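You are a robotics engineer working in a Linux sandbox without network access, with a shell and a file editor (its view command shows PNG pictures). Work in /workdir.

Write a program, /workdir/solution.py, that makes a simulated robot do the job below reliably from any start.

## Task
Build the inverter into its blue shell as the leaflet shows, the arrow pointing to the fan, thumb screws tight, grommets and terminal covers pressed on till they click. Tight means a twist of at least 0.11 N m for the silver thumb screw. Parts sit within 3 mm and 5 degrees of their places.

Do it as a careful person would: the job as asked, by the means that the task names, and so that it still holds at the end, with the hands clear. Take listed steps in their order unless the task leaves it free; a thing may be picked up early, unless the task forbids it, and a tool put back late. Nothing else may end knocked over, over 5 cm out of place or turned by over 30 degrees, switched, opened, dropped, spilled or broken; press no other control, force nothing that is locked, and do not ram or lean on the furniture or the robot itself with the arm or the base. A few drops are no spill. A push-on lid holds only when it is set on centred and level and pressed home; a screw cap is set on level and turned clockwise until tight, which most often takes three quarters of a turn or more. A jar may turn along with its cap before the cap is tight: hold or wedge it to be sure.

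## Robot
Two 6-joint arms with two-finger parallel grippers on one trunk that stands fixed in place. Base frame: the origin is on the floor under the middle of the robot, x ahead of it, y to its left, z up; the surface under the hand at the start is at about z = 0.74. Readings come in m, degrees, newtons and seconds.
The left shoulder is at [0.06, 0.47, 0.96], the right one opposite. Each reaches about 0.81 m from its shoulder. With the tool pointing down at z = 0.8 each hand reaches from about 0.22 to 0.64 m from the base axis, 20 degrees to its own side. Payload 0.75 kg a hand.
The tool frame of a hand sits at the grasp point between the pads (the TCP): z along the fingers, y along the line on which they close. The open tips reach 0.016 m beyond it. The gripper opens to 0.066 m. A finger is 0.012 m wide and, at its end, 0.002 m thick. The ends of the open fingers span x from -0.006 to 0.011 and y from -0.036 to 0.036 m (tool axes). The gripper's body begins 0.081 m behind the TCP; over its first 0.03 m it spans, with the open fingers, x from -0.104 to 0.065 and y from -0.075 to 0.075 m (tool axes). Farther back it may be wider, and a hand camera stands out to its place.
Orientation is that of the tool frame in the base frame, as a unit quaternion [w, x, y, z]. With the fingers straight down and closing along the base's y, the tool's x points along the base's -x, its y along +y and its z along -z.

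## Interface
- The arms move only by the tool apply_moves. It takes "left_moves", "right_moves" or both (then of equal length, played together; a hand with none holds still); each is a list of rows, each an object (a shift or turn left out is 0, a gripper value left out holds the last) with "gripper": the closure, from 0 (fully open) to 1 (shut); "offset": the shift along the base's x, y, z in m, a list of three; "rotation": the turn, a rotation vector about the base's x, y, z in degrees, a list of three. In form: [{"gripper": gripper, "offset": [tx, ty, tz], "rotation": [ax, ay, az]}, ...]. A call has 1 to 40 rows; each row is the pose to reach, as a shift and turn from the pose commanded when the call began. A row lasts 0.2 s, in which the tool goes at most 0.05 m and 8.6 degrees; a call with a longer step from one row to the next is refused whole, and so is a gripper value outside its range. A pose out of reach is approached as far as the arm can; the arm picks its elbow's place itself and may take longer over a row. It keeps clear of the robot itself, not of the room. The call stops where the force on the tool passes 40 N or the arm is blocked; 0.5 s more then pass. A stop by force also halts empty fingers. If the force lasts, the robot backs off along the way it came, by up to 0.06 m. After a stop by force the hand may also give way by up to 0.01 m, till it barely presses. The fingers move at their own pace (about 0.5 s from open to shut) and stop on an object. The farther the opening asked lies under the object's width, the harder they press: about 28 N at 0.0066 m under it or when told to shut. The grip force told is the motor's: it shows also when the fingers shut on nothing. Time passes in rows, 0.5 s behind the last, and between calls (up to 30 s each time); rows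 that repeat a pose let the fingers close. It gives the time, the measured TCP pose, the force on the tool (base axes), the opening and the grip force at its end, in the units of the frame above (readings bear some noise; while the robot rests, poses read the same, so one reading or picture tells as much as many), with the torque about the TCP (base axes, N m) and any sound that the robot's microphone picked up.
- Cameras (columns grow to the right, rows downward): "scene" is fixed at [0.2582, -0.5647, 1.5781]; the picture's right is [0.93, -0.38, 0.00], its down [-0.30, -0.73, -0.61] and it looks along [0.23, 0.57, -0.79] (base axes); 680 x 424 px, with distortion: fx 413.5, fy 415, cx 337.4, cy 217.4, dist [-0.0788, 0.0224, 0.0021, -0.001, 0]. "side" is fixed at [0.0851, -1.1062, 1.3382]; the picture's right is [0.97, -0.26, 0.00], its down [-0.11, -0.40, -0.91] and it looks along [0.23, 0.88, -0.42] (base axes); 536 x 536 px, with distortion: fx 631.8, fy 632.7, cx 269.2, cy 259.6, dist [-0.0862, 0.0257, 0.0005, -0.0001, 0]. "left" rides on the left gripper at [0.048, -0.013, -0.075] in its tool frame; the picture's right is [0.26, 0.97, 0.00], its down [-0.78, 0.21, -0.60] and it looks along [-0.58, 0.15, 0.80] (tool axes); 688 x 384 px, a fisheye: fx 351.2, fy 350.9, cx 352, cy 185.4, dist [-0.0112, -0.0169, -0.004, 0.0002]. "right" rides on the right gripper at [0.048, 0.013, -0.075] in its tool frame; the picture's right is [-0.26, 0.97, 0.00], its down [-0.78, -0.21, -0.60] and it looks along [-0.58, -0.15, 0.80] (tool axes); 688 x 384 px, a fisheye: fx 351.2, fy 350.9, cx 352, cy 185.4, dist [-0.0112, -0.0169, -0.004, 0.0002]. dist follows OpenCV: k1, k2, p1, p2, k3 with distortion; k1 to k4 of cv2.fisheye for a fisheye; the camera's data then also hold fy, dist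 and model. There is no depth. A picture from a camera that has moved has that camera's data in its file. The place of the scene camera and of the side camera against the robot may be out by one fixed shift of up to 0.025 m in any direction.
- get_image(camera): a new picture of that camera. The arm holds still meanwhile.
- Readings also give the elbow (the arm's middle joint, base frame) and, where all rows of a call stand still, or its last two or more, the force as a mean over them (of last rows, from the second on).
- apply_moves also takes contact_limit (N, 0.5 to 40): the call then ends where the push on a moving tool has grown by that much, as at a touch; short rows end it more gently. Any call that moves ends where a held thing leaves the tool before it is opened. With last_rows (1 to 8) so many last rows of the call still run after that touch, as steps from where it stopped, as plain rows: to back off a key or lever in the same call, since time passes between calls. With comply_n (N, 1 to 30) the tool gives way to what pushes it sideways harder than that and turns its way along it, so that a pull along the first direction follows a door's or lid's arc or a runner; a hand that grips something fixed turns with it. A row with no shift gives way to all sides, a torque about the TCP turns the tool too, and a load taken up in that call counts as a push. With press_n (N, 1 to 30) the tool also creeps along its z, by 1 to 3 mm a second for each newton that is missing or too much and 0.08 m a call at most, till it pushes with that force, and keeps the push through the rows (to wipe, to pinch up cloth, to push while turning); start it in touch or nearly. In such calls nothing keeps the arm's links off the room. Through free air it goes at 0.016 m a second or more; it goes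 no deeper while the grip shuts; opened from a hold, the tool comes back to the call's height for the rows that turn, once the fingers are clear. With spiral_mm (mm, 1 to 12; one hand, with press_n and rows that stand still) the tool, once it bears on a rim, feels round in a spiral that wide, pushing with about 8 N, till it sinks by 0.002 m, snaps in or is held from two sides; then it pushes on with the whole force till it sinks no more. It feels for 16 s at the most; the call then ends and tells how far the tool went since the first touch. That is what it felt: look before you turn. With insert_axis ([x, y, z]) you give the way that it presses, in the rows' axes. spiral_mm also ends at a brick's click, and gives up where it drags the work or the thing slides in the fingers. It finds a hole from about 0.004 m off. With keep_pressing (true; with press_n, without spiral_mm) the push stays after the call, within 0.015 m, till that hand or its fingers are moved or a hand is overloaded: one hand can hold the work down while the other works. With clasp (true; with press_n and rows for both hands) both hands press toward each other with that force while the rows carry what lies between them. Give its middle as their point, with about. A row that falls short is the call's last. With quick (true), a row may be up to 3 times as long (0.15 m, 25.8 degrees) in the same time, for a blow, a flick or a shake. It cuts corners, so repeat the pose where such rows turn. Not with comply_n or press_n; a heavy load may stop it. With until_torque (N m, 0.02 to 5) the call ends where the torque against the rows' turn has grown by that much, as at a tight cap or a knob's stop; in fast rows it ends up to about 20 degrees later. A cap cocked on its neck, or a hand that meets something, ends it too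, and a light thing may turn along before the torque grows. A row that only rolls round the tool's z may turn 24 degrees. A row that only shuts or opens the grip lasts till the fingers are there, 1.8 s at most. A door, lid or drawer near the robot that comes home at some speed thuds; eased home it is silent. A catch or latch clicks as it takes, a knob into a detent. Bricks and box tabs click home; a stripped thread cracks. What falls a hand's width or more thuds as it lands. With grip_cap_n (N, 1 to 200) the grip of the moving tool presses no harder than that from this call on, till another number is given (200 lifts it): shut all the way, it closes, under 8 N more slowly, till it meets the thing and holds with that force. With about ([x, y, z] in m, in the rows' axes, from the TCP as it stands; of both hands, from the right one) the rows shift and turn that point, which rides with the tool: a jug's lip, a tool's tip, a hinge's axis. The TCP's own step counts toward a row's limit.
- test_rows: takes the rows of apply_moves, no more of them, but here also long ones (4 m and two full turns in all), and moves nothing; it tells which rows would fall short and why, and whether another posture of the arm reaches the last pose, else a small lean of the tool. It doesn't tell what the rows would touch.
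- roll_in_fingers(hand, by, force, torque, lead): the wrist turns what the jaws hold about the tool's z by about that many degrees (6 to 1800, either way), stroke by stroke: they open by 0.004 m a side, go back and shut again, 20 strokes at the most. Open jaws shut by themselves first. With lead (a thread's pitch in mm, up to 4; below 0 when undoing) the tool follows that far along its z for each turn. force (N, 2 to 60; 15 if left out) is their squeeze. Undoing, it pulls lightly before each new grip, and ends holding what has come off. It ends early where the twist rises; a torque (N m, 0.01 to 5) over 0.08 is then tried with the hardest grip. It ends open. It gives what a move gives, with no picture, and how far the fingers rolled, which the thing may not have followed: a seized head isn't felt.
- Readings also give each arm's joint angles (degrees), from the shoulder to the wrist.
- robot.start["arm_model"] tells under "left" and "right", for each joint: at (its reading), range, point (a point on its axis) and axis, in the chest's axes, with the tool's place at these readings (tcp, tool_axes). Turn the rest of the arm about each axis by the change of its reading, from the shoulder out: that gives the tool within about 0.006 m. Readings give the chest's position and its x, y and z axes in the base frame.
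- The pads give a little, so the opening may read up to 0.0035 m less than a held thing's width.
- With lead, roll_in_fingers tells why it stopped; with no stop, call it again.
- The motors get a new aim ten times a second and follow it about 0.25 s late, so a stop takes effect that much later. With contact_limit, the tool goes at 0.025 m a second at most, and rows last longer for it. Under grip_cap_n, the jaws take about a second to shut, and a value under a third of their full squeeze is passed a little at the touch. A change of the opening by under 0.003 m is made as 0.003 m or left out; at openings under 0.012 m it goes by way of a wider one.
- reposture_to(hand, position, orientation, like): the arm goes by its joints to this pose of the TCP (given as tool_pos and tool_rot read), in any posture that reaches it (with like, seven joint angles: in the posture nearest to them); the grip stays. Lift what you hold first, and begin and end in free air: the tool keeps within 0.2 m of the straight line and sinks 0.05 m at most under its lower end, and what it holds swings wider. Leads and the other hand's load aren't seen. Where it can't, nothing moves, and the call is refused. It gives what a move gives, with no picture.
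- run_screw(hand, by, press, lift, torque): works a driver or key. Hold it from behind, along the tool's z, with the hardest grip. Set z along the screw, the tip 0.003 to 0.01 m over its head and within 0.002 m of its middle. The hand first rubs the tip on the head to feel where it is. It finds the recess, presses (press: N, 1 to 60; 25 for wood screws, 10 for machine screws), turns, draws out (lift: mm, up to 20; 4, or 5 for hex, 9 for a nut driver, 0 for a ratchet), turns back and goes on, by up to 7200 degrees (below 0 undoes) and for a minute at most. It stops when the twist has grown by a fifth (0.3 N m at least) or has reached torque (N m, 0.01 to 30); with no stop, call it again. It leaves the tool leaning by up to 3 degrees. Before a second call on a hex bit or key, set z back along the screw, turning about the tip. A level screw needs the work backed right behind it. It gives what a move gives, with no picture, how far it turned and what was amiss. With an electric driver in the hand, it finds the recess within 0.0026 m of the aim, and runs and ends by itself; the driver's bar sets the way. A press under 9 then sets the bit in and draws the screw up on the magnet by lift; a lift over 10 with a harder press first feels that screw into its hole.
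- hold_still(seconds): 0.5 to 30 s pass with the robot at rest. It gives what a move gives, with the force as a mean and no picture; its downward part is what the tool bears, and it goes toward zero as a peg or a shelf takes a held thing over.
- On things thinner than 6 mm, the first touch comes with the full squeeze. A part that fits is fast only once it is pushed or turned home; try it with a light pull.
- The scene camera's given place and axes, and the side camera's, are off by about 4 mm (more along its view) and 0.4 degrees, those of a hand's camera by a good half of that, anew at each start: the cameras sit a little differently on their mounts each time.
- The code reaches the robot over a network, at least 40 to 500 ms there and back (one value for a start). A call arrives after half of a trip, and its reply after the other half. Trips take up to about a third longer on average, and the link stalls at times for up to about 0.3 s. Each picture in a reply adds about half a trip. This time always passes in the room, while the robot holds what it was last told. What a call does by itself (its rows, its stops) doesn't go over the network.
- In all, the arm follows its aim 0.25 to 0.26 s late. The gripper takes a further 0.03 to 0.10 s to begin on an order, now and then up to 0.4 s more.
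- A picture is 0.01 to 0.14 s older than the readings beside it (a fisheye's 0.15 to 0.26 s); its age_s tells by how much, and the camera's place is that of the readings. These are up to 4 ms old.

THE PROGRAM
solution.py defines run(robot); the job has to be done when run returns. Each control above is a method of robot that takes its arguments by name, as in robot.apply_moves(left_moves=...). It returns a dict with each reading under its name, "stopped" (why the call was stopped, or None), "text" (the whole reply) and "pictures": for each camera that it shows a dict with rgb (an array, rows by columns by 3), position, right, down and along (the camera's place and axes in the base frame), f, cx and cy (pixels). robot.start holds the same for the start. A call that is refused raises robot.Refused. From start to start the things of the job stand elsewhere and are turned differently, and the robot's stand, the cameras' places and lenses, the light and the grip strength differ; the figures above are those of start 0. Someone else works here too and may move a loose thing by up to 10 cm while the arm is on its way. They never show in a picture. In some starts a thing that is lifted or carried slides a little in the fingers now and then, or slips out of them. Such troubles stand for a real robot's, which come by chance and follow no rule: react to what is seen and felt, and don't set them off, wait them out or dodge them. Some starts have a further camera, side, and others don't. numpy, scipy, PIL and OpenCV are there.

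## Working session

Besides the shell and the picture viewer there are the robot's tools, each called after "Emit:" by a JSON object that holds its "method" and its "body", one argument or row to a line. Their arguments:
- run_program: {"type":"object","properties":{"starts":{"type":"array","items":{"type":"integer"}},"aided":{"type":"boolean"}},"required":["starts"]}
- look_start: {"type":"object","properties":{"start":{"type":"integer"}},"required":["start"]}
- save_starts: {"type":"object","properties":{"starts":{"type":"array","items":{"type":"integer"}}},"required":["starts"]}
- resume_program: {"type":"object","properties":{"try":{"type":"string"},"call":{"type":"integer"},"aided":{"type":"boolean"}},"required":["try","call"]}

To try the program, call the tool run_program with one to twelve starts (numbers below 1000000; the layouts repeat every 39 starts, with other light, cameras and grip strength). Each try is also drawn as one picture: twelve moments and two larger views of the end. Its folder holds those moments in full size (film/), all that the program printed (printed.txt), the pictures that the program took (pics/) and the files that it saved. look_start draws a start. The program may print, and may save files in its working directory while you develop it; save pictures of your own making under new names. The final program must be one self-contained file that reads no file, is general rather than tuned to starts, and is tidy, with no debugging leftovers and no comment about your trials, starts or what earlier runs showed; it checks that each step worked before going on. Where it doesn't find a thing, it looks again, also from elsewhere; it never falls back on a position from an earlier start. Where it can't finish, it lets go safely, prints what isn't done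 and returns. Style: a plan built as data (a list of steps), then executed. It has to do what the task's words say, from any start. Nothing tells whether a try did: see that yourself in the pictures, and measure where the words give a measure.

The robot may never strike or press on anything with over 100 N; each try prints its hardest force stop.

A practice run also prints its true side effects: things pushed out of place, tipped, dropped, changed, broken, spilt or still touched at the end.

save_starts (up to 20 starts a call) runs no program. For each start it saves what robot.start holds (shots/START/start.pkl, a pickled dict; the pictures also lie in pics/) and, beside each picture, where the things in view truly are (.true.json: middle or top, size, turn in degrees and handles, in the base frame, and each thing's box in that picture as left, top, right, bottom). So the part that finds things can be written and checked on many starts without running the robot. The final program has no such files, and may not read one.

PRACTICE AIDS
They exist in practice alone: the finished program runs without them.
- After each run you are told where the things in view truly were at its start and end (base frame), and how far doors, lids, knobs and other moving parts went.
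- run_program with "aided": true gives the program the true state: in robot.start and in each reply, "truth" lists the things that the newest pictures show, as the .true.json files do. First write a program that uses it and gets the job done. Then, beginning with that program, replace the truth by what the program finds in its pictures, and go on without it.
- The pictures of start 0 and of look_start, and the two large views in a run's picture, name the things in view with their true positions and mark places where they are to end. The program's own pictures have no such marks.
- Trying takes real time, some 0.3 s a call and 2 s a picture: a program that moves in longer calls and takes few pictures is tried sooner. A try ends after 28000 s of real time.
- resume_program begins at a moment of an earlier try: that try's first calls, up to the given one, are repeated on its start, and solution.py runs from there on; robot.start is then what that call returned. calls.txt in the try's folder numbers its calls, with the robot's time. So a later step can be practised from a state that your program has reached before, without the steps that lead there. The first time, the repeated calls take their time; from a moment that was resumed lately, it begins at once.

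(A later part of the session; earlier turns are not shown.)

```bash
cd /workdir && for s in 198 203 206 222; do echo == $s; grep -A12 "BEFORE" runs/055_start$s/log.txt | cut -c1-260 | head -16; done
```

```text
== 198
BEFORE TRUEOFF[ 0.9 -0.5  2.5] y1 t3 true[495.  33. 769.] y28.0 t0
   TROUBLE ("a place is out of the left arm's reach",) @ reach < line < glide < wipe < lay_liner < carry_out
 o38 r low:0.85/1.3 strip:0.97/1.2 board:0.58/1.1 liner:0.70/1.9 rack:0.95/1.2 | fan:0.05(103)
  located low[495.  36. 770.] y29 t0 -> low[495.  36. 770.] y29 t0 true[495.  33. 769.] y28.0 t0
 o39 r liner:0.51/0.4 low:0.88/0.1 strip:0.99/0.4 board:0.30/0.2 rack:0.97/0.4 | 
 o40 l board:0.45/1.6 | 
 o41 r liner:0.59/0.4 low:0.91/0.4 strip:0.98/0.3 board:0.28/0.3 rack:0.97/0.4 | fan:0.00(24)
  result liner True [ 0.4  0.8  1.4  2.8 -0.5  0.7] TRUEOFF[ 0.9 -0.5  2.5] y1 t3
STEP liner 242
CHECKPOINT 109 241.9
== t=242 c=109 cpu=48 plan
CHECKPOINT 109 241.9
== t=242 c=109 cpu=49 take fan[ 522. -192.  772.] y-175 t4 right tilt -10 w 16.6 q [29.1 40.4 82.4 -0.1 47.  25.6]
== 203
BEFORE TRUEOFF[0.  1.  0.5] y0 t0 true[457.  24. 769.] y-90.0 t0
   TROUBLE ("a place is out of the left arm's reach",) @ reach < line < glide < wipe < lay_liner < carry_out
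 o53 r low:0.84/2.6 strip:0.67/2.7 up:0.75/2.1 liner:0.82/2.7 rack:0.89/2.4 fan:0.78/2.3 scr1:0.47/2.4 | 
  located low[457.  25. 770.] y-90 t0 -> low[457.  25. 770.] y-90 t0 true[457.  24. 769.] y-90.0 t0
 o54 r liner:0.55/0.5 low:0.74/0.5 strip:0.61/0.5 up:0.66/0.9 board:0.53/1.1 stand:0.96/1.2 rack:1.00/0.6 fan:0.95/0.5 scr1:0.65/0.5 gro0:0.99/0.8 | 
 o55 l  | board:0.23(778)
 o56 r liner:0.58/0.2 low:0.84/0.2 strip:0.62/0.4 up:0.64/0.5 board:0.54/0.7 stand:0.95/0.5 rack:0.95/0.3 fan:0.84/0.3 scr1:0.57/0.4 gro0:0.98/0.4 | 
  result liner True [ 0.  -0.5 -0.   0.  -0.  -0.1] TRUEOFF[0.  1.  0.5] y0 t0
STEP liner 337
CHECKPOINT 149 337.4
== t=337 c=149 cpu=58 plan
== t=337 c=149 cpu=59 take gro0[453. 174. 749.] y-0 t1 left tilt 0 w 15 q [ 39.5  43.1  82.3  -4.9  53.2 -52. ]
 o57 l gro0:1.00/0.7 low:0.90/1.0 strip:0.46/1.1 stand:0.91/0.7 scr0:0.63/1.1 gro3:0.95/0.8 | 
== 206
BEFORE TRUEOFF[-0.2  7.3  2.5] y-1 t4 true[496.  54. 769.] y-76.0 t0
   TROUBLE ("a place is out of the left arm's reach",) @ reach < line < glide < wipe < lay_liner < carry_out
 o58 r low:0.84/1.0 strip:0.98/0.8 board:0.52/1.9 fan:0.75/0.7 scr2:0.45/0.8 gro2:0.99/1.2 | liner:0.12(492) rack:0.23(48)
  located low[501.  51. 770.] y-77 t0 -> low[501.  50. 770.] y-77 t0 true[496.  54. 769.] y-76.0 t0
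 o59 r liner:0.55/7.0 low:0.89/0.6 strip:0.99/0.4 scr2:0.61/0.5 scr3:0.67/0.4 gro0:0.95/0.5 gro2:0.98/0.4 | board:0.08(79)
 o60 l board:0.32/0.5 | 
 o61 r liner:0.59/0.5 low:0.81/0.4 strip:0.99/0.3 scr2:0.64/0.3 scr3:0.61/0.4 gro0:0.97/0.4 gro2:0.98/0.4 | board:0.11(135)
  result liner True [ 0.2 -6.6  2.  -3.1 -0.1 -0.4] TRUEOFF[-0.2  7.3  2.5] y-1 t4
STEP liner 322
CHECKPOINT 146 321.8
== t=322 c=146 cpu=57 plan
== t=322 c=146 cpu=58 take gro2[378. 114. 749.] y-0 t0 left tilt 0 w 15 q [ 45.7  40.8  86.3   5.9  56.7 -39.6]
 o62 l gro2:0.99/1.2 low:0.84/1.1 strip:0.92/1.7 scr3:0.53/1.7 | 
== 222
BEFORE TRUEOFF[1.  0.  0.5] y0 t0 true[418.  -7. 769.] y0.0 t0
 o59 l liner:0.65/2.8 low:0.91/0.3 board:0.46/0.7 scr3:0.49/0.4 | 
   TROUBLE ("a place is out of the left arm's reach",) @ reach < line < glide < wipe < lay_liner < carry_out
 o60 r low:0.79/0.4 strip:1.00/0.5 liner:0.75/0.7 stand:1.00/0.9 fan:0.41/0.5 scr3:0.55/0.6 gro0:0.99/0.8 | 
  located low[419. -11. 770.] y-1 t0 -> low[419. -11. 770.] y-1 t0 true[418.  -7. 769.] y0.0 t0
 o61 r liner:0.54/0.3 low:0.86/0.4 strip:0.99/0.3 stand:1.00/0.5 scr2:0.48/0.5 gro0:0.99/0.4 gro2:0.78/0.4 | 
 o62 l  | board:0.16(222)
 o63 r liner:0.62/0.6 low:0.81/0.5 strip:1.00/0.5 stand:1.00/0.9 gro0:0.99/0.7 gro2:0.86/0.5 | 
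  result liner True [ 0.9 -0.4 -0.4  0.6 -0.3  0. ] TRUEOFF[1.  0.  0.5] y0 t0
STEP liner 346
CHECKPOINT 171 346.1
== t=346 c=171 cpu=63 plan
CHECKPOINT 171 346.1
```

```bash
cd /workdir && cat src/h_arm.py
```

```text
# ---------------------------------------------------------------- driving an arm

STIFFNESS = np.array([2.4, 4.6, 4.0, 0.7, 2.3, 0.15])  # N m for each degree
JUMP = np.array([0.18, 0.2, 0.3, 0.25, 0.45, 0.35])  # degrees by which each joint slips as it breaks free
CHANCE = np.random.default_rng(0)


class Arm:
    """One arm. `q` is where its joints are read, `aim` where they were told to go, `tool` where the fingers truly are."""

    def __init__(self, robot, side, belief):
        self.robot, self.side, self.chain = robot, side, Chain(side)
        self.joints = Joints(belief, self.chain, np.delete(robot.start[side + "_joint angles"], 2))
        self.tool = Frame(belief, self.joints, np.eye(4), doubt(0.8, 0.3))
        self.clicked = self.busy = False
        self.read(robot.start)
        mount = inv(self.chain.forward(self.q)) @ View(robot.start["pictures"][side]).T
        self.camera = Frame(belief, self.tool, mount, doubt([2.5, 2.5, 4.0], 0.25))
        self.aim, self.aim_known = self.q.copy(), False
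        self.bias, self.drag = np.zeros(6), np.zeros(6)
        self.load = self.leg = self.partner = self.view = None
        self.greys, self.spoilt, self.clockwise = [], [], self.chain.sense * np.eye(6)[5]

    @property
    def q(self):
        return self.joints.q

    def read(self, reply):
        self.reply = reply
        self.clicked |= any(line.startswith("heard") and ("snap" in line or "click" in line) for line in reply["text"].splitlines())
        self.gap = reply[self.side + "_finger_gap"] / MM
        self.force, self.moment = (np.array(reply[self.side + key]) for key in ("_contact_force", "_moment"))
        w, x, y, z = reply[self.side + "_tool_rot"]
        self.note(pose(reply[self.side + "_tool_pos"], Rotation.from_quat([x, y, z, w]).as_matrix()),
                  np.delete(reply[self.side + "_joint angles"], 2))

    def note(self, T, q):
        """Take in the tool's pose as read. What the offsets leave unexplained fades as the posture changes."""
        for _ in range(2):
            J = self.chain.jacobian(q) / np.array([1e-4] * 3 + [1e-3] * 3)[:, None]
            now = self.chain.forward(q)
            miss = np.r_[(T - now)[:3, 3] / 1e-4, now[:3, :3] @ twist(inv(now) @ T)[3:] / 1e-3]
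            q = q + np.linalg.solve(J.T @ J + np.eye(6) / 0.1 ** 2, J.T @ miss)
        moved = norm((q - self.q) * (1, 1, 1, 0.5, 0.5, 0.3))
        kept = np.exp(-moved / 40)
        self.tool.T = untwist(kept * twist(self.tool.T))
        self.tool.loosen((1 - kept ** 2) * doubt(0.9, 0.35) + min(1.0, moved) * doubt(0.12, 0.05), kept)
        self.joints.q = q

    def joints_for_all(self, poses):
        """The readings at which the fingers truly have each of these poses; NaN where they cannot."""
        return self.chain.inverse(poses @ inv(self.tool.T)) - self.joints.offset

    def joints_for(self, T):
        q = self.joints_for_all(T)
        return None if np.isnan(q[0]) else q

    def reach(self, T):
        q = self.joints_for(T)
        if q is None:
            raise Trouble("a place is out of the %s arm's reach" % self.side)
        return q

    def pose_at(self, q):
        return self.chain.forward(q + self.joints.offset) @ self.tool.T

    # ---- moving

    def lead(self, q, strain):
        """The aim that holds joints at q against weight, with a share of each one's friction (-1 to 1) taken up."""
        sag, friction = lag(self.chain, q)
        return q - sag - self.bias + (friction + self.drag) * strain

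    def aims_for(self, path):
        """The aims that take the joints along a path, and leave them at its end with no strain."""
        aims, q, strain = [], self.q, np.zeros(6)
        for goal in path:
            strain, q = np.clip(strain + (goal - q) / 0.1, -1, 1), goal
            aims.append(self.lead(goal, strain))
        return aims + [aims[-1], self.lead(q, 0)]

    def rows_for(self, aims):
        first, rows = self.chain.forward(self.aim), []
        for T in map(self.chain.forward, aims):
            rows.append({"offset": (T - first)[:3, 3].tolist(), "rotation": np.degrees(twist(T @ inv(first))[3:]).tolist()})
        return rows

    def play(self, aims, gap=None, **options):
        """Send joint aims as rows, splitting those that are too long. The fingers close at once, and open only on arrival."""
        steps = []
        for a, b in zip([self.aim] + list(aims), aims):
            metres, degrees = gap_between(self.chain.forward(a), self.chain.forward(b))
            rolling = self.aim_known and not (a - b)[:5].any()
            rows = abs(a - b)[5] / 22.0 if rolling else max(metres / 0.046, degrees / 8.0, abs(a - b)[5] / 12.0)
            steps += list(np.linspace(a, b, 2 + int(rows))[1:])
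        while steps:
            now, steps = steps[:40], steps[40:]
            rows = self.rows_for(now)
            if gap is not None and (gap < self.gap or not steps):
                for row in rows if gap < self.gap else rows[-5:]:
                    row["gripper"] = float(np.clip(1 - gap / FINGER_TRAVEL, 0, 1))
            self.read(self.robot.apply_moves(**{self.side + "_moves": rows}, **options))
            self.aim = np.array(now[-1])
            hitch = self.reply["stopped"] or "hand out of reach" in self.reply["text"] and "kept back by the robot's own limits"
            if hitch:
                for arm in (self, self.partner) if self.reply["stopped"] else (self,):
                    arm.read(self.reply)
                    arm.lose_aim()
                if self.load and "left the tool" in hitch:
                    self.drop()
                raise Stopped("the %s hand was %s" % (self.side, hitch))

    def lose_aim(self):
        """The robot has set the aim by itself; it can only be guessed until the next absolute order."""
        self.aim, self.aim_known = self.lead(self.q, 0), False

    def regain_aim(self):
        """An absolute order is refused while the hands are very close; then this one first backs off towards its shoulder."""
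        if not self.aim_known:
            try:
                self.swing_to(self.q)
            except self.robot.Refused:
                away = 0.03 * (unit((self.chain.shoulder - self.tool.pose[:3, 3]) * (1, 1, 0)) + Z)
                self.read(self.robot.apply_moves(**{self.side + "_moves": [{"offset": (k * away).tolist()} for k in (1, 2, 2)]}))
                self.swing_to(self.q)

    def relax(self):
        """Stay here, and press on nothing."""
        self.play([self.lead(self.q, 0)] * 2)

    def unload(self):
        self.load, self.busy, self.bias, self.drag = None, False, np.zeros(6), np.zeros(6)

    def drop(self):
        """Give the load up for lost."""
        self.load.lose()
        self.unload()
        self.grip(self.leg.grasp.opening)

    @property
    def touches(self):
        """Whether something bears the hand up. Of the force's parts, only the vertical one is told well enough."""
        return self.force[2] > 7

    def steer(self, path, gap=None, free=True):
        """Take the joints along a path. In free air, what they fall short by is allowed for from then on."""
        start = self.q
        self.play(self.aims_for(path), gap)
        miss, late = self.q - path[-1], path[-1] - ([start] + list(path))[len(path) // 2]
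        if free and np.abs(miss).max() > 4:
            self.aim_known, self.bias = False, np.zeros(6)
            raise Stopped("the %s hand has not got where it was sent" % self.side)
        if free and not self.touches:
            sure = (np.abs(late) > 0.3) & (late * (path[-1] - start) > 0)
            self.bias += np.where(sure, np.where(np.abs(miss) > 0.4, 0.8, 0.35) * miss, 0)

    def line(self, goal, pace=0.025):
        """Joints along the straight line to a pose, slowing towards its end."""
        start = self.tool.pose
        metres, degrees = gap_between(start, goal)
        whole = left = max(metres, degrees * 4 * MM, 0.1 * MM)
        path = []
        while left > 0:
            left = max(0.0, left - np.clip(0.45 * left, 0.8 * MM, pace))
            path.append(self.reach(blend(start, goal, 1 - left / whole)))
        return path

    def glide(self, goal, gap=None, pace=0.025, free=True):
        self.steer(self.line(goal, pace), gap, free)

    def draw_back(self, distance):
        self.glide(self.tool.pose @ shift(z=-distance), pace=0.012, free=False)

    def leverage(self, spot):
        """The twist of a frame on the tool for each degree of each joint, and the degrees that take it a metre along its z.

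        One joint alone keeps it truest. A second one joins in only where the first would lead it too far aside.
        """
        J = adjoint(inv(self.tool.T @ spot)) @ self.joints.slope()[:, self.joints.slot]
        way = np.eye(6)[max((0, 1, 2, 4), key=lambda j: abs(unit(J[:3, j])[2]))]
        if abs(unit(J[:3] @ way)[2]) < 0.8:
            pairs = (J[:3] * np.isin(range(6), pair) for pair in itertools.combinations(range(5), 2))
            way = max((np.linalg.solve(A.T @ A + MM ** 2 * np.eye(6), A[2]) for A in pairs), key=J[2].dot)
        return J, way / (J[2] @ way)

    def nudge(self, step):
        """Move joints by a little, and learn from how far they got."""
        goal, way = self.q + step, np.sign(step)
        count = int(np.clip(np.abs(step).max() / 0.25, 1, 5))
        self.play([self.lead(q, way) for q in np.linspace(self.q, goal, count + 1)[1:]] + [self.lead(goal, way), self.lead(goal, 0)])
        miss = np.clip(self.q - goal, -1, 1) * np.abs(way) * (not self.touches)
        self.bias += 0.35 * miss
        self.drag = np.clip(self.drag - 0.25 * miss * way, -0.15, 0.8)

    def settle(self, goal, spot, slack, short=0.0, tries=10):
        """Bring a frame on the tool to `short` above its goal, on the arc by which `advance` goes there.

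        `slack` is the miss that will do, in mm and degrees. Joints slip by jumps, so this takes some tries.
        Returns the miss that is left, in units of the slack.
        """
        scale = np.r_[np.array(slack[:3]) * MM, np.radians(slack[3:])]
        for k in range(tries + 1):
            J, way = self.leverage(spot)
            slide = np.eye(6) - np.outer(J @ way * (1, 1, 0, 1, 1, 1), np.eye(6)[2]) * (short > 0)
            miss = (slide @ twist(inv(self.tool.pose @ spot) @ goal) + (0, 0, short, 0, 0, 0)) / scale
            if np.abs(miss).max() < 1 + 0.1 * k or k == tries or self.touches:
                return np.abs(miss).max()
            J = slide @ J / scale[:, None]
            moving = CHANCE.random((3000, 6)) < 0.5
            A = J * moving[:, None]
            steps = np.linalg.solve(A.transpose(0, 2, 1) @ A + 0.3 * np.eye(6), (miss @ A)[..., None])[..., 0]
            steps += moving * CHANCE.normal(size=steps.shape) * JUMP * CHANCE.random((len(steps), 1))
            steps[np.abs(steps) < 0.7 * JUMP] = 0
            cost = ((miss - steps @ J.T) ** 2).sum(axis=1) + (steps != 0) @ (0.2 * JUMP * np.linalg.norm(J, axis=0)) ** 2
            self.nudge(steps[np.argmin(cost + 0.3 * (steps ** 2).sum(axis=1) + 1e3 * ~steps.any(axis=1))])

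    def advance(self, spot, distance):
        """Move a frame on the tool a little way down its z."""
        self.play(self.aims_for(np.linspace(self.q, self.q - self.leverage(spot)[1] * distance, 4)[1:]))

    def swing_to(self, q):
        """Go to joints through free air by an absolute order, after which the aim is known."""
        aim = self.lead(q, np.clip((q - self.q) / 0.5, -1, 1))
        T = self.chain.forward(aim)
        x, y, z, w = Rotation.from_matrix(T[:3, :3]).as_quat()
        self.read(self.robot.reposture_to(hand=self.side, position=T[:3, 3].tolist(), orientation=[w, x, y, z],
                                          like=np.insert(aim, 2, 0).tolist()))
        self.aim, self.aim_known = aim, True

    def grip(self, gap, **options):
        """Open or shut the fingers to a gap in mm."""
        self.play([self.aim] * 2, gap, **options)

    def yielding(self, force, point):
        """By how many degrees the aims must lead the joints for a force (base axes) at a point of the tool (tool axes)."""
        J = np.degrees(self.chain.jacobian(self.q + self.joints.offset))
        return J.T @ np.r_[force, np.cross(self.tool.pose[:3, :3] @ point, force)] / STIFFNESS

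    def tremor(self, spot, reach, rows):
        """Changes of the aims that shake a frame on the tool by `reach`, and end in a rest.

        Only the pitch is stiff enough to keep a part sliding; meanwhile the rolls sweep it sideways.
        """
        lever, beats = np.linalg.norm(self.leverage(spot)[0][:3], axis=0), 2 * np.pi * (np.arange(rows) + 0.5)
        waves = np.c_[np.zeros((rows, 3)), np.sin(beats / rows) * (min(reach / lever[3], 1.5) + 0.3),
                      np.sign(np.sin(beats / 4)) * (reach / lever[4] + 0.5), np.sin(beats / 8)]
        return np.pad(waves, ((1, 2), (0, 0)))

    def rub(self, goal, spot, force, reach):
        """Press a frame on the tool down its z and rub it about, so that it slips in where it has caught."""
        q, down = self.reach(goal), -(goal @ spot)[:3, 2]
        strain = np.clip((self.reach(pose(0.01 * down) @ goal) - q) / 0.4, -1, 1) * (1, 1, 1, 0, 0, 0)
        self.play(self.lead(q, strain) + self.yielding(force * down, spot[:3, 3]) + self.tremor(spot, reach, 16))

    # ---- seeing

    def take(self, picture):
        """A picture of this hand's camera, placed as well as is known, with the fingers masked."""
        view = self.view = View(picture, self.greys)
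        view.arm, view.reply, view.q, view.fingers = self, self.reply, self.q, fingers(round(self.gap * 2) / 2)
        view.frame, view.T = self.camera, self.camera.pose
        width, height = view.size
        rays = view.rays(np.stack(np.meshgrid(np.arange(1, width, 3), np.arange(1, height, 3)), -1))
        own = self.camera.T
        hidden = (view.fingers.cast(own[:3, 3], rays @ own[:3, :3].T)[1] >= 0) | (rays[:, 2] < 0.5)
        hidden = cv2.resize(hidden.reshape((height + 1) // 3, -1).astype(np.uint8), (width, height), interpolation=cv2.INTER_NEAREST)
        view.clear = 1 - cv2.dilate(hidden, np.ones((5, 5), np.uint8))
        return view

    def picture(self):
        return self.robot.get_image(camera=self.side)["pictures"][self.side]

    def sight_fingers(self, picture):
        """Find how the camera sits on the hand from the open fingers in its picture. Tells whether they were seen."""
        view = View(picture)
        view.frame = self.camera
        return measure(view, self.tool, fingers(round(self.gap * 2) / 2), floor=doubt(0.1, 0.1), least=0.3)[1]
```

```bash
cd /workdir && cat src/n_skill.py
```

```text
# ---------------------------------------------------------------- picking up and putting down

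TIPS = pose(PINCH) @ turn(X, 180)
SHORT = 0.0025  # how far above an entry a part is lined up


def sight(cell, arm, thing):
    """Observe a thing that ought to be in view, and give it up for lost if it is not."""
    view = cell.observe(arm, thing)
    if thing.rest and thing.kind is not LOWER and thing not in view.fits:
        as_it_lies = thing.rest._replace(T=pose((0, 0, thing.pose[2, 3] - TABLE), thing.pose[:3, :3]), turns=1)
        found = match([view], thing.shape, [as_it_lies], thing.middle)
        if found and found.score > thing.kind.sure:
            thing.lie(found.T, thing.rest, 3, 4)
            cell.measure_in(view, [thing], [thing])
    glinting = thing.kind is SCREW and thing.rest and thing.rest.lying and Chart(thing.pose[:3, 3], 0.005, MM).share([view], "silver").mean() > 0.5
    if not (glinting or set(cell.riders(thing)) & set(view.fits)):
        thing.lose()
        raise Trouble("the %s is not where it was" % thing.name)


def close_in(cell, leg):
    """Bring the open fingers round a thing and shut them. On the pad, they must stay above the heat sink."""
    arm, thing, grasp = leg.arm, leg.thing, leg.grasp
    perched = thing.kind is PAD and thing.middle[2] > TABLE + 0.04
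    thing.respin(inv(thing.pose) @ leg.pick if thing.kind.sides > 1 else np.eye(4))

    def goal(short):
        return shift(z=0.0016 * perched) @ thing.pose @ grasp.T @ shift(z=-short)

    planned = goal(0)
    cell.attempt = arm, planned
    cell.travel(arm, goal(0.04), grasp.opening)
    for short, pace in ((0.015, 0.025), (0, 0.006)):
        sight(cell, arm, thing)
        if max(np.divide(gap_between(planned, goal(0)), (0.012, 14))) > 1:
            cell.miss(thing)
            raise Trouble("the %s lies otherwise than it seemed" % thing.name)
        arm.glide(goal(short), pace=pace, free=short > 0)
    near = arm.settle(goal(0) @ TIPS, TIPS, (1.0, 1.0, 0.6 if grasp.width < 2 or thing.kind is PAD else 0.8, 1.5, 1.5, 1.5), tries=8) < 7
    if near:
        arm.grip(0)
    if not (near and holds(arm, grasp)):
        arm.grip(grasp.opening)
        arm.draw_back(0.04)
        thing.loosen(thing.play())
        cell.miss(thing)
        raise Trouble("the fingers did not shut on the %s as they should" % thing.name)


def holds(arm, grasp):
    return min(grasp.width - 2, 0.85 * grasp.width - 1) < arm.gap < grasp.width + 1.2 if grasp.width else arm.gap > 2


def grasped(leg):
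    """A part's pose in the tool frame once the fingers have shut on it and drawn it between them."""
    pinch = leg.grasp.T @ pose(PINCH)
    slid = twist(inv(leg.thing.pose @ pinch) @ leg.arm.tool.pose @ pose(PINCH)) * (1, 0, 1, 0, 1, 0)
    return pose(PINCH) @ inv(untwist(slid)) @ inv(pinch)


def pick(cell, leg):
    """Take hold of a thing and lift it."""
    if leg.opener:
        return retilt(cell, leg)
    close_in(cell, leg)
    lift(cell, leg)


def lift(cell, leg):
    arm, thing, held = leg.arm, leg.thing, grasped(leg)
    spread = doubt([2, 0.4, 2], [1, 1.2, 1]) if thing.kind is SCREW else doubt([1.2, 0.4, 1.2], [1.5, 3, 1.5])
    thing.put(arm.tool, held, carried(inv(held) @ pose(PINCH), spread))
    arm.load, arm.leg, arm.busy, thing.haunts, thing.misses = thing, leg, True, [thing.middle], 0
    arm.glide(pose(thing.kind.rise * Z if thing.rest else 0.03 * thing.pose[:3, 2]) @ arm.tool.pose, pace=0.012, free=False)
    if thing.kind.small:
        arm.draw_back(0.02)
    check_load(cell, arm)


def check_load(cell, arm, *doubted, alone=False):
    """Observe, and make sure that the hand still holds its part. The liner is too thin to show in the fingers' gap."""
    thing = arm.load
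    view = cell.observe(arm, *doubted, only=[thing] * alone)
    gone = thing.kind is LINER and thing not in view.fits and np.percentile(Chart(thing.middle, 0.025, MM).share([view], "pale"), 80) < 0.4
    if gone or not holds(arm, arm.leg.grasp):
        arm.drop()
        raise Trouble("the %s has left the fingers" % thing.name)
    return view


class Berth:
    """A held part and the place that it is going to. The z of `upright`, in the part's frame, is the way out of that place."""

    def __init__(self, cell, leg):
        self.cell, self.arm, self.thing, self.site, self.lean = cell, leg.arm, leg.thing, leg.site, np.eye(4)
        self.host, self.entry, self.place, self.opening = leg.site.host, leg.site.entry, leg.place, leg.grasp.opening
        self.leg, self.clicked = leg, False
        self.upright = pose(R=(self.host.pose @ self.place)[:3, :3].T) if leg.site.rest and leg.site.rest.lying else np.eye(4)

    @property
    def lead(self):
        return self.thing.T @ self.upright @ self.entry.lead

    @property
    def target(self):
        return self.host.pose @ self.place @ self.upright

    @property
    def axis(self):
        return self.target[:3, 2]

    @property
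    def off(self):
        """The part's twist from its place."""
        return twist(inv(self.target @ self.lean) @ self.thing.pose @ self.upright)

    def goal(self, height):
        """The tool's pose with the part that far out of its place."""
        return self.target @ shift(z=height) @ self.lean @ inv(self.thing.T @ self.upright)

    def look(self):
        """Measure the load, and what is round it unless that would upset the aim at a hole."""
        return check_load(self.cell, self.arm, self.cell.one(LOWER), alone=self.entry.hole is not None)

    def peek(self, points, share, height, stride, allowed=lambda T: True):
        """Observe from a height over the place, as far aside as it takes for the hand to leave a share of some points in sight."""
        arm, thing, last, over = self.arm, self.thing, self.arm.view, self.goal(height)

        def shows(T):
            camera = inv(T @ arm.camera.T)
            seen = in_sight(last, apply(camera, points), [(last.fingers, camera @ T), (thing.shape, camera @ T @ thing.T)])
            return seen.mean() >= share and allowed(T)

        steps = sorted(itertools.product(np.arange(-6, 7) * stride, repeat=2), key=norm)
        arm.glide(next(filter(shows, (pose((*step, 0)) @ over for step in steps)), over), pace=0.012)
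        return check_load(self.cell, arm, self.cell.one(LOWER))

    def approach(self):
        """Bring the part over its place. Before a seat, make sure of the case, if need be by looking past the part."""
        cell, arm, case, height = self.cell, self.arm, self.cell.one(LOWER), self.entry.heights[0] + self.entry.hover

        def easy(T):
            return (effort(arm, T) < effort(arm, arm.tool.pose) + 1.5
                    and room(hand(arm.gap) + [(self.thing.shape, self.thing.T)], T, cell.scenery([self.thing])) > 0.008)

        cell.attempt = arm, self.goal(0)
        cell.travel(arm, self.goal(height))
        if case in check_load(cell, arm, case).fits or self.site.seat is None:
            return
        miss = self.peek(apply(case.pose, case.shape.footprint[::4]), 0.22, height, 0.022, easy).missed.get(case)
        if miss and miss.seen > 100 and miss.cover < 0.22:
            raise Trouble("the case is not where it was")
        arm.glide(self.goal(height), pace=0.012)

    def find_hole(self, view):
        """The pose of the mouth of the entry's hole, if that shows in a picture."""
        fit = fit_shape(view, self.entry.hole, self.host.pose @ self.place, doubt([2, 2, 0.01], 0.01), (10, 6, 4, 2, 2))
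        return fit.T @ pose(self.entry.hole.middle) if fit.cover > 0.7 else None

    def touch_down(self):
        """Stand the part's tip beside the entry's hole, which tells how far it stands out of the fingers."""
        arm, belief, hole = self.arm, self.cell.belief, self.entry.hole
        top = (hole.middle - self.entry.lead[:3, 3])[2] if hole else self.entry.heights[0]
        self.lean = pose(0.006 * self.place[0, :3])
        arm.glide(self.goal(top + 0.005), pace=0.012)
        last = np.inf
        for height in top + np.arange(1, -10, -2) * MM:
            arm.glide(self.goal(height), pace=0.003, free=False)
            sunk, last = last - self.off[2], self.off[2]
            if last > height + 0.003 and sunk < 0.0008:
                slope = self.thing.slope(self.host)[2:3]
                belief.learn(slope, slope @ belief.P @ slope.T + (0.2 * MM) ** 2, [top - last], 0)
                arm.glide(self.goal(top + 0.008), pace=0.004, free=False)
                return
        raise Trouble("the %s meets nothing where it should" % self.thing.name)

    def aim(self):
        """Look at the entry's hole from where the hand does not hide it, and move the place to where it shows."""
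        arm, thing = self.arm, self.thing
        view = self.peek(apply(self.host.pose @ self.place, self.entry.hole.rim * (2, 2, 1)), 1, self.entry.heights[0] + 0.014, 0.004)
        if thing not in view.fits or angle_between((arm.leg.grasp.T @ thing.T)[:3, 2], Z) > 8:
            raise Trouble("the %s has turned in the fingers" % thing.name)
        mouth = self.find_hole(view)
        if mouth is None:
            raise Trouble("the hole for the %s is not to be seen" % thing.name)
        bore = find_bore(view, mouth, (self.host.pose @ self.site.seat)[:3, 3])
        mouth = mouth @ pose(bore * min(1.0, 0.5 + 0.3 * MM / (norm(bore) + 1e-6)))
        self.place = inv(self.host.pose) @ mouth @ pose(-self.entry.hole.middle)

    def enter(self, height):
        """Line the part up over a height at which it may catch, and take it a little way past."""
        arm = self.arm
        arm.glide(self.goal(height + 0.006), pace=0.012, free=height == self.entry.heights[0])
        if self.off[2] > height + 0.016:
            self.back_out()
            raise Trouble("something is in the way of the %s" % self.thing.name)
        for good_enough in (np.inf,) if self.entry is FLAT_ENTRY else (0, 2, np.inf):
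            self.look()
            if arm.settle(self.goal(height) @ self.lead, self.lead, self.entry.slack, SHORT) < good_enough:
                break
        arm.advance(self.lead, min(SHORT + 0.003, self.off[2] + 0.001))

    def rub(self, force, reach):
        self.arm.rub(self.goal(self.off[2] - 0.0015), self.lead, force, reach * MM)

    def sink(self, depth):
        """Ease the part down to a height, rubbing it free where it catches. Tells whether it got there."""
        rubs, stride = 0, 0.003
        for _ in range(15):
            height = max(depth, self.off[2] - stride)
            if self.off[2] > max(depth, 0) + 0.001:
                self.arm.glide(self.goal(height), pace=0.003, free=False)
            if height > depth and self.off[2] < height + stride / 2:
                stride = 0.008
                continue
            if height == depth or rubs % 2:
                self.look()
            if self.off[2] < max(depth, 0) + (0.0012 + self.entry.give * min(rubs, 3) if self.entry.rubs else 0.0035):
                return True
            if rubs == len(self.entry.rubs):
                break
            self.rub(*self.entry.rubs[rubs])
            rubs, stride = rubs + 1, 0.004
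        return False

    def back_out(self):
        self.arm.glide(self.goal(self.entry.heights[0] + 0.012), pace=0.006, free=False)

    def work_in(self):
        """Take the part past each height at which it may catch, and down as far as it goes freely.

        The tip of a small part is hidden from the camera, so it is also tried to either side along the fingers' faces.
        """
        heights = self.entry.heights
        for aside in (0, 1.1, -1.1, 0, 2.2, -2.2) if self.thing.kind.small else (0, 0, 0):
            self.lean = shift(y=aside * MM)
            if self.entry.hole:
                self.aim()
            for height, stop in zip(heights, [h + 0.006 for h in heights[1:]] + [self.entry.depth]):
                self.enter(height)
                if not self.sink(stop):
                    break
            else:
                return
            self.back_out()
        raise Trouble("the %s does not go in" % self.thing.name)

    def insert(self):
        self.approach()
        self.work_in()

    def release(self, opening=None):
        """Open the fingers, and take the part to stay where it is, or to drop flat if it leans."""
        arm, thing, rest = self.arm, self.thing, self.site.rest
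        arm.relax()
        arm.grip(opening or self.opening)
        arm.unload()
        if rest:
            thing.lie(self.host.pose @ self.place, rest, 3, 5)
        else:
            off = self.off * ((0, 0, self.off[2] > 0, 0, 0, 0) if thing.kind.small else (0.5, 0.5, 0, 0, 0, 0.5))
            thing.put(self.host, self.place @ untwist(off * (self.lean[2, 2] == 1)), 0)
            thing.loosen(thing.play())
        thing.rest, thing.seat, thing.berth, self.lean = rest, self.site.seat, self, np.eye(4)
        self.cell.one(LOWER).loosen(self.cell.one(LOWER).leeway([0.7, 0.7, 0], [0, 0, 0.4]))

    def let_go(self, opening=None):
        self.release(opening)
        self.arm.draw_back(0.05 if self.thing.kind is LINER else 0.035)

    def seen(self):
        """Whether the part shows about where it was let go, from here or else from other sides."""
        cell, thing = self.cell, self.thing
        view = cell.observe(self.arm, thing)
        for astray in (0, 1):
            if thing not in view.fits:
                thing.loosen(astray * thing.leeway([3, 3, 5], 5))
                view = cell.look_at(thing.middle, 0.14 + 0.8 * thing.shape.radius, thing, unlike=view)
        return thing in view.fits

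    def confirm(self):
        if not self.seen():
            self.thing.lose()
            raise Trouble("the %s is not to be seen in its place" % self.thing.name)

    def seated(self):
        """Whether the part is in its seat. A small one that was given up for lost may have been found there again."""
        thing = self.thing
        if thing.kind.small and thing.rest and self.axis @ thing.pose[:3, 2] > 0.9 and norm(self.off[:3] * (1, 1, 0.25)) < 0.005:
            thing.put(self.host, self.place, thing.leeway([1, 1, 4], [2, 2, 0]))
            thing.rest, thing.seat = None, self.site.seat
        return thing.seat is not None

    @property
    def home(self):
        """Whether the part is believed to sit in its place."""
        if self.thing.kind.small:
            return abs(self.off[2]) < (0.003 if self.thing.kind is SCREW else 0.0013)
        return norm(self.off[:3] * (1, 1, 0.8)) < (0.0023 if self.thing.kind is PAD else 0.0028) and np.degrees(norm(self.off[3:])) < 4.5


def anchored(leg):
    """The leg with its place told in the frame of the site's host, so that it follows what is learnt of the host."""
    return leg._replace(place=inv(leg.site.host.pose) @ leg.place)


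def put_down(cell, leg):
    """Leave a held part at a site where it rests. One that may roll is looked for anew."""
    berth = Berth(cell, leg)
    berth.insert()
    berth.let_go()
    if leg.site.rest.lying or not berth.seen():
        leg.thing.lose()
        if not seek(cell, leg.thing):
            raise Trouble("the %s is nowhere to be seen" % leg.thing.name)


def shift_part(cell, leg):
    leg = anchored(leg)
    pick(cell, leg)
    put_down(cell, leg)


def retilt(cell, leg):
    """Take an end with one tilt, and change that. It cannot stand alone, so it stands on the bench between the slack fingers."""
    arm, thing, grasps = leg.arm, leg.thing, [leg.opener, leg.grasp]
    scenery, poses = cell.scenery([thing]), level_poses(np.arange(0.3, 0.6, 0.025), np.arange(-0.4, 0.41, 0.025), range(0, 360, 15))
    poses = poses[Floor(scenery + cell.bounds).clearance(thing.shape, poses) > 0.02]
    costs = reach_costs(cell, grasps, poses)[:, cell.arms.index(arm)].sum(axis=1) + strides(poses, leg.pick) / 5
    roomy_ones = (poses[k] for k in np.argsort(costs)[:400] if costs[k] < NEVER and sum(crowding(g, poses[k], scenery) for g in grasps) < 0.5)
    if (at := next(roomy_ones, None)) is None:
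        raise NoWay("there is no room to stand the %s" % thing.name)
    first = leg._replace(grasp=leg.opener, opener=None, site=Site(at, 0, cell.bench, FLAT_ENTRY, thing.rest), place=at)
    pick(cell, first)
    berth = Berth(cell, first)
    berth.insert()
    at = levelled(thing.pose)
    berth.release(leg.grasp.width + 4)
    try:
        thing.lie(at, thing.rest, 1, 1)
        arm.glide(at @ leg.grasp.T, pace=0.012, free=False)
        arm.settle(at @ leg.grasp.T @ TIPS, TIPS, (1.5, 1.5, 1.5, 2, 2, 2), tries=4)
    finally:
        arm.grip(0)
        lift(cell, leg)


def fetch(cell, step):
    """Get a part for a step into the hand that can build it in, by way of other sites if need be. Returns the last leg."""
    parts, host, case = loose(cell, step.kind), cell.one(step.host), cell.one(LOWER)
    for _ in range(8):
        sites = resting_sites(cell, parts)
        goals = [Site(host.pose @ (seat if host is case else inv(host.seat) @ seat), np.inf, host, step.entry, None, seat)
                 for seat in free_seats(cell, step)]
        prices = np.r_[np.full(len(sites), np.inf), finishing(cell, step, np.array([goal.T for goal in goals]))]
        _, legs = Relay(cell, parts, sites + goals, step.slants).way(prices)
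        if not legs:
            if not (step.kind.small and any(set_aside(cell, part, case.pose[None], True) for part in parts)):
                break
        elif len(legs) == 1:
            leg = anchored(legs[0])
            pick(cell, leg)
            return leg
        elif blocking := [t for t in strewn(cell) if step.kind is UPPER and under(t.middle[None], legs[0].place[None], 0.025).any()]:
            if not set_aside(cell, blocking[0], np.array([case.pose, legs[0].place])):
                break
        else:
            shift_part(cell, legs[0])
            parts = [legs[0].thing]
    for part in parts:
        cell.miss(part)
    raise NoWay("there is no way to bring the %s" % step.kind.name)


def rough_grasps(cell, thing):
    """The best few rough grasps on a thing that lies on its side where no proper grasp can be had."""
    if not (thing.rest and thing.rest.lying) or np.isfinite(Relay(cell, [thing], []).holds(vetted=True)).any():
        return []
    costs = Relay(cell, [thing], [], grasps=thing.kind.rough_grasps).holds(vetted=True).min(axis=0)
    return [thing.kind.rough_grasps[k] for k in np.argsort(costs)[:8] if np.isfinite(costs[k])]


def set_aside(cell, thing, sweep, roughly=False):
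    """Take a small part out of the way of the case, best to where both hands reach it. Tells whether there was a way."""
    sites = [site for site in resting_sites(cell, [thing]) if not roughly or site.rest.lying]
    grasps = rough_grasps(cell, thing) if roughly else thing.kind.grasps
    if not (sites and grasps):
        return False
    points, proper = np.array([site.T[:3, 3] for site in sites]), Relay(cell, [thing], sites)
    reach = np.minimum(np.minimum.reduceat(proper.cost.min(axis=2), proper.first)[1:], 3).sum(axis=1) / 2
    prices = proper.fees[1:] + reach + under(points, sweep, 0.07).any(axis=0)
    prices[in_the_way(cell, points, sweep).any(axis=0)] = np.inf
    _, legs = (Relay(cell, [thing], sites, grasps=grasps) if roughly else proper).way(prices)
    if legs:
        shift_part(cell, legs[0])
    return bool(legs) or not roughly and set_aside(cell, thing, sweep, True)


def locate_case(cell):
    """Look at the whole case. Its edges alone do not tell if it has shifted far along itself."""
    case = cell.one(LOWER)
    view, riders = cell.look_at(case.middle, 0.25, case), cell.riders(case)
    rests = [case.rest._replace(T=turn(Z, heading(case.pose[:3, 0]) + angle), turns=1) for angle in range(-24, 25, 6)]
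    if found := match([view], joined(riders), rests, case.middle, cell.scenery(riders)[:-1]):
        old, new = (fit_shape(view, case.shape, T, doubt([6, 6, 0.3], [0.15, 0.15, 5]), (20, 14, 10, 6, 4, 2, 2)) for T in (case.pose, found.T))
        if new.cover > old.cover and max(np.divide(gap_between(new.T, case.pose), (0.006, 5))) > 1:
            case.lie(levelled(new.T), case.rest, 3, 3)
            cell.measure_in(view, riders, [case])
    if not set(riders) & set(view.fits):
        case.lose()
        raise Trouble("the case is not where it was")


def slide(cell, move):
    """Drag the case along the bench."""
    arm, case, grasp = move.leg.arm, move.leg.thing, move.leg.grasp
    close_in(cell, move.leg)
    try:
        for stop in [*move.sweep[3:-2:3], move.leg.place, move.leg.place]:
            if max(np.divide(gap_between(case.pose, stop), (0.005, 4))) > 1:
                hold = inv(levelled(case.pose)) @ levelled(arm.tool.pose @ inv(grasp.T)) @ grasp.T
                pull = arm.yielding(3.5 * unit((stop @ hold - arm.tool.pose)[:3, 3] * (1, 1, 0)) - 1.5 * Z, PINCH)
                arm.play([aim + pull for aim in arm.aims_for(arm.line(stop @ hold, 0.012))[:-1]])
                arm.relax()
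                case.lie(levelled(arm.tool.pose @ inv(hold)), case.rest, 3, 3)
                cell.observe(arm, case)
    finally:
        arm.grip(grasp.opening)
        case.loosen(case.leeway([1.5, 1.5, 0], [0, 0, 1]))
        arm.draw_back(0.05)
    locate_case(cell)


def stand_case(cell, stances, steps):
    """Move the case, as far as that helps, to where the hands reach what comes next. Small parts are kept clear of it."""
    case, stuck, trifles = cell.one(LOWER), [], 0
    for _ in range(20):
        move = stances.move(steps, stuck)
        trifles += bool(move and strides(case.pose, move.leg.place) < 0.15)
        if trifles > 2 and move and strides(case.pose, move.leg.place) < 0.15:
            move = None
        sweep = move.sweep if move else case.pose[None]
        later = [t for t in strewn(cell) if move or t.kind is not steps[0].kind]
        blocking = [t for t in later if t not in stuck and in_the_way(cell, t.middle[None], sweep).any()]
        if blocking:
            stuck += [] if set_aside(cell, blocking[0], sweep) else blocking[:1]
        elif move is None:
            return
        elif move.leg.site.entry:
            shift_part(cell, move.leg)
        else:
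            slide(cell, move)
```

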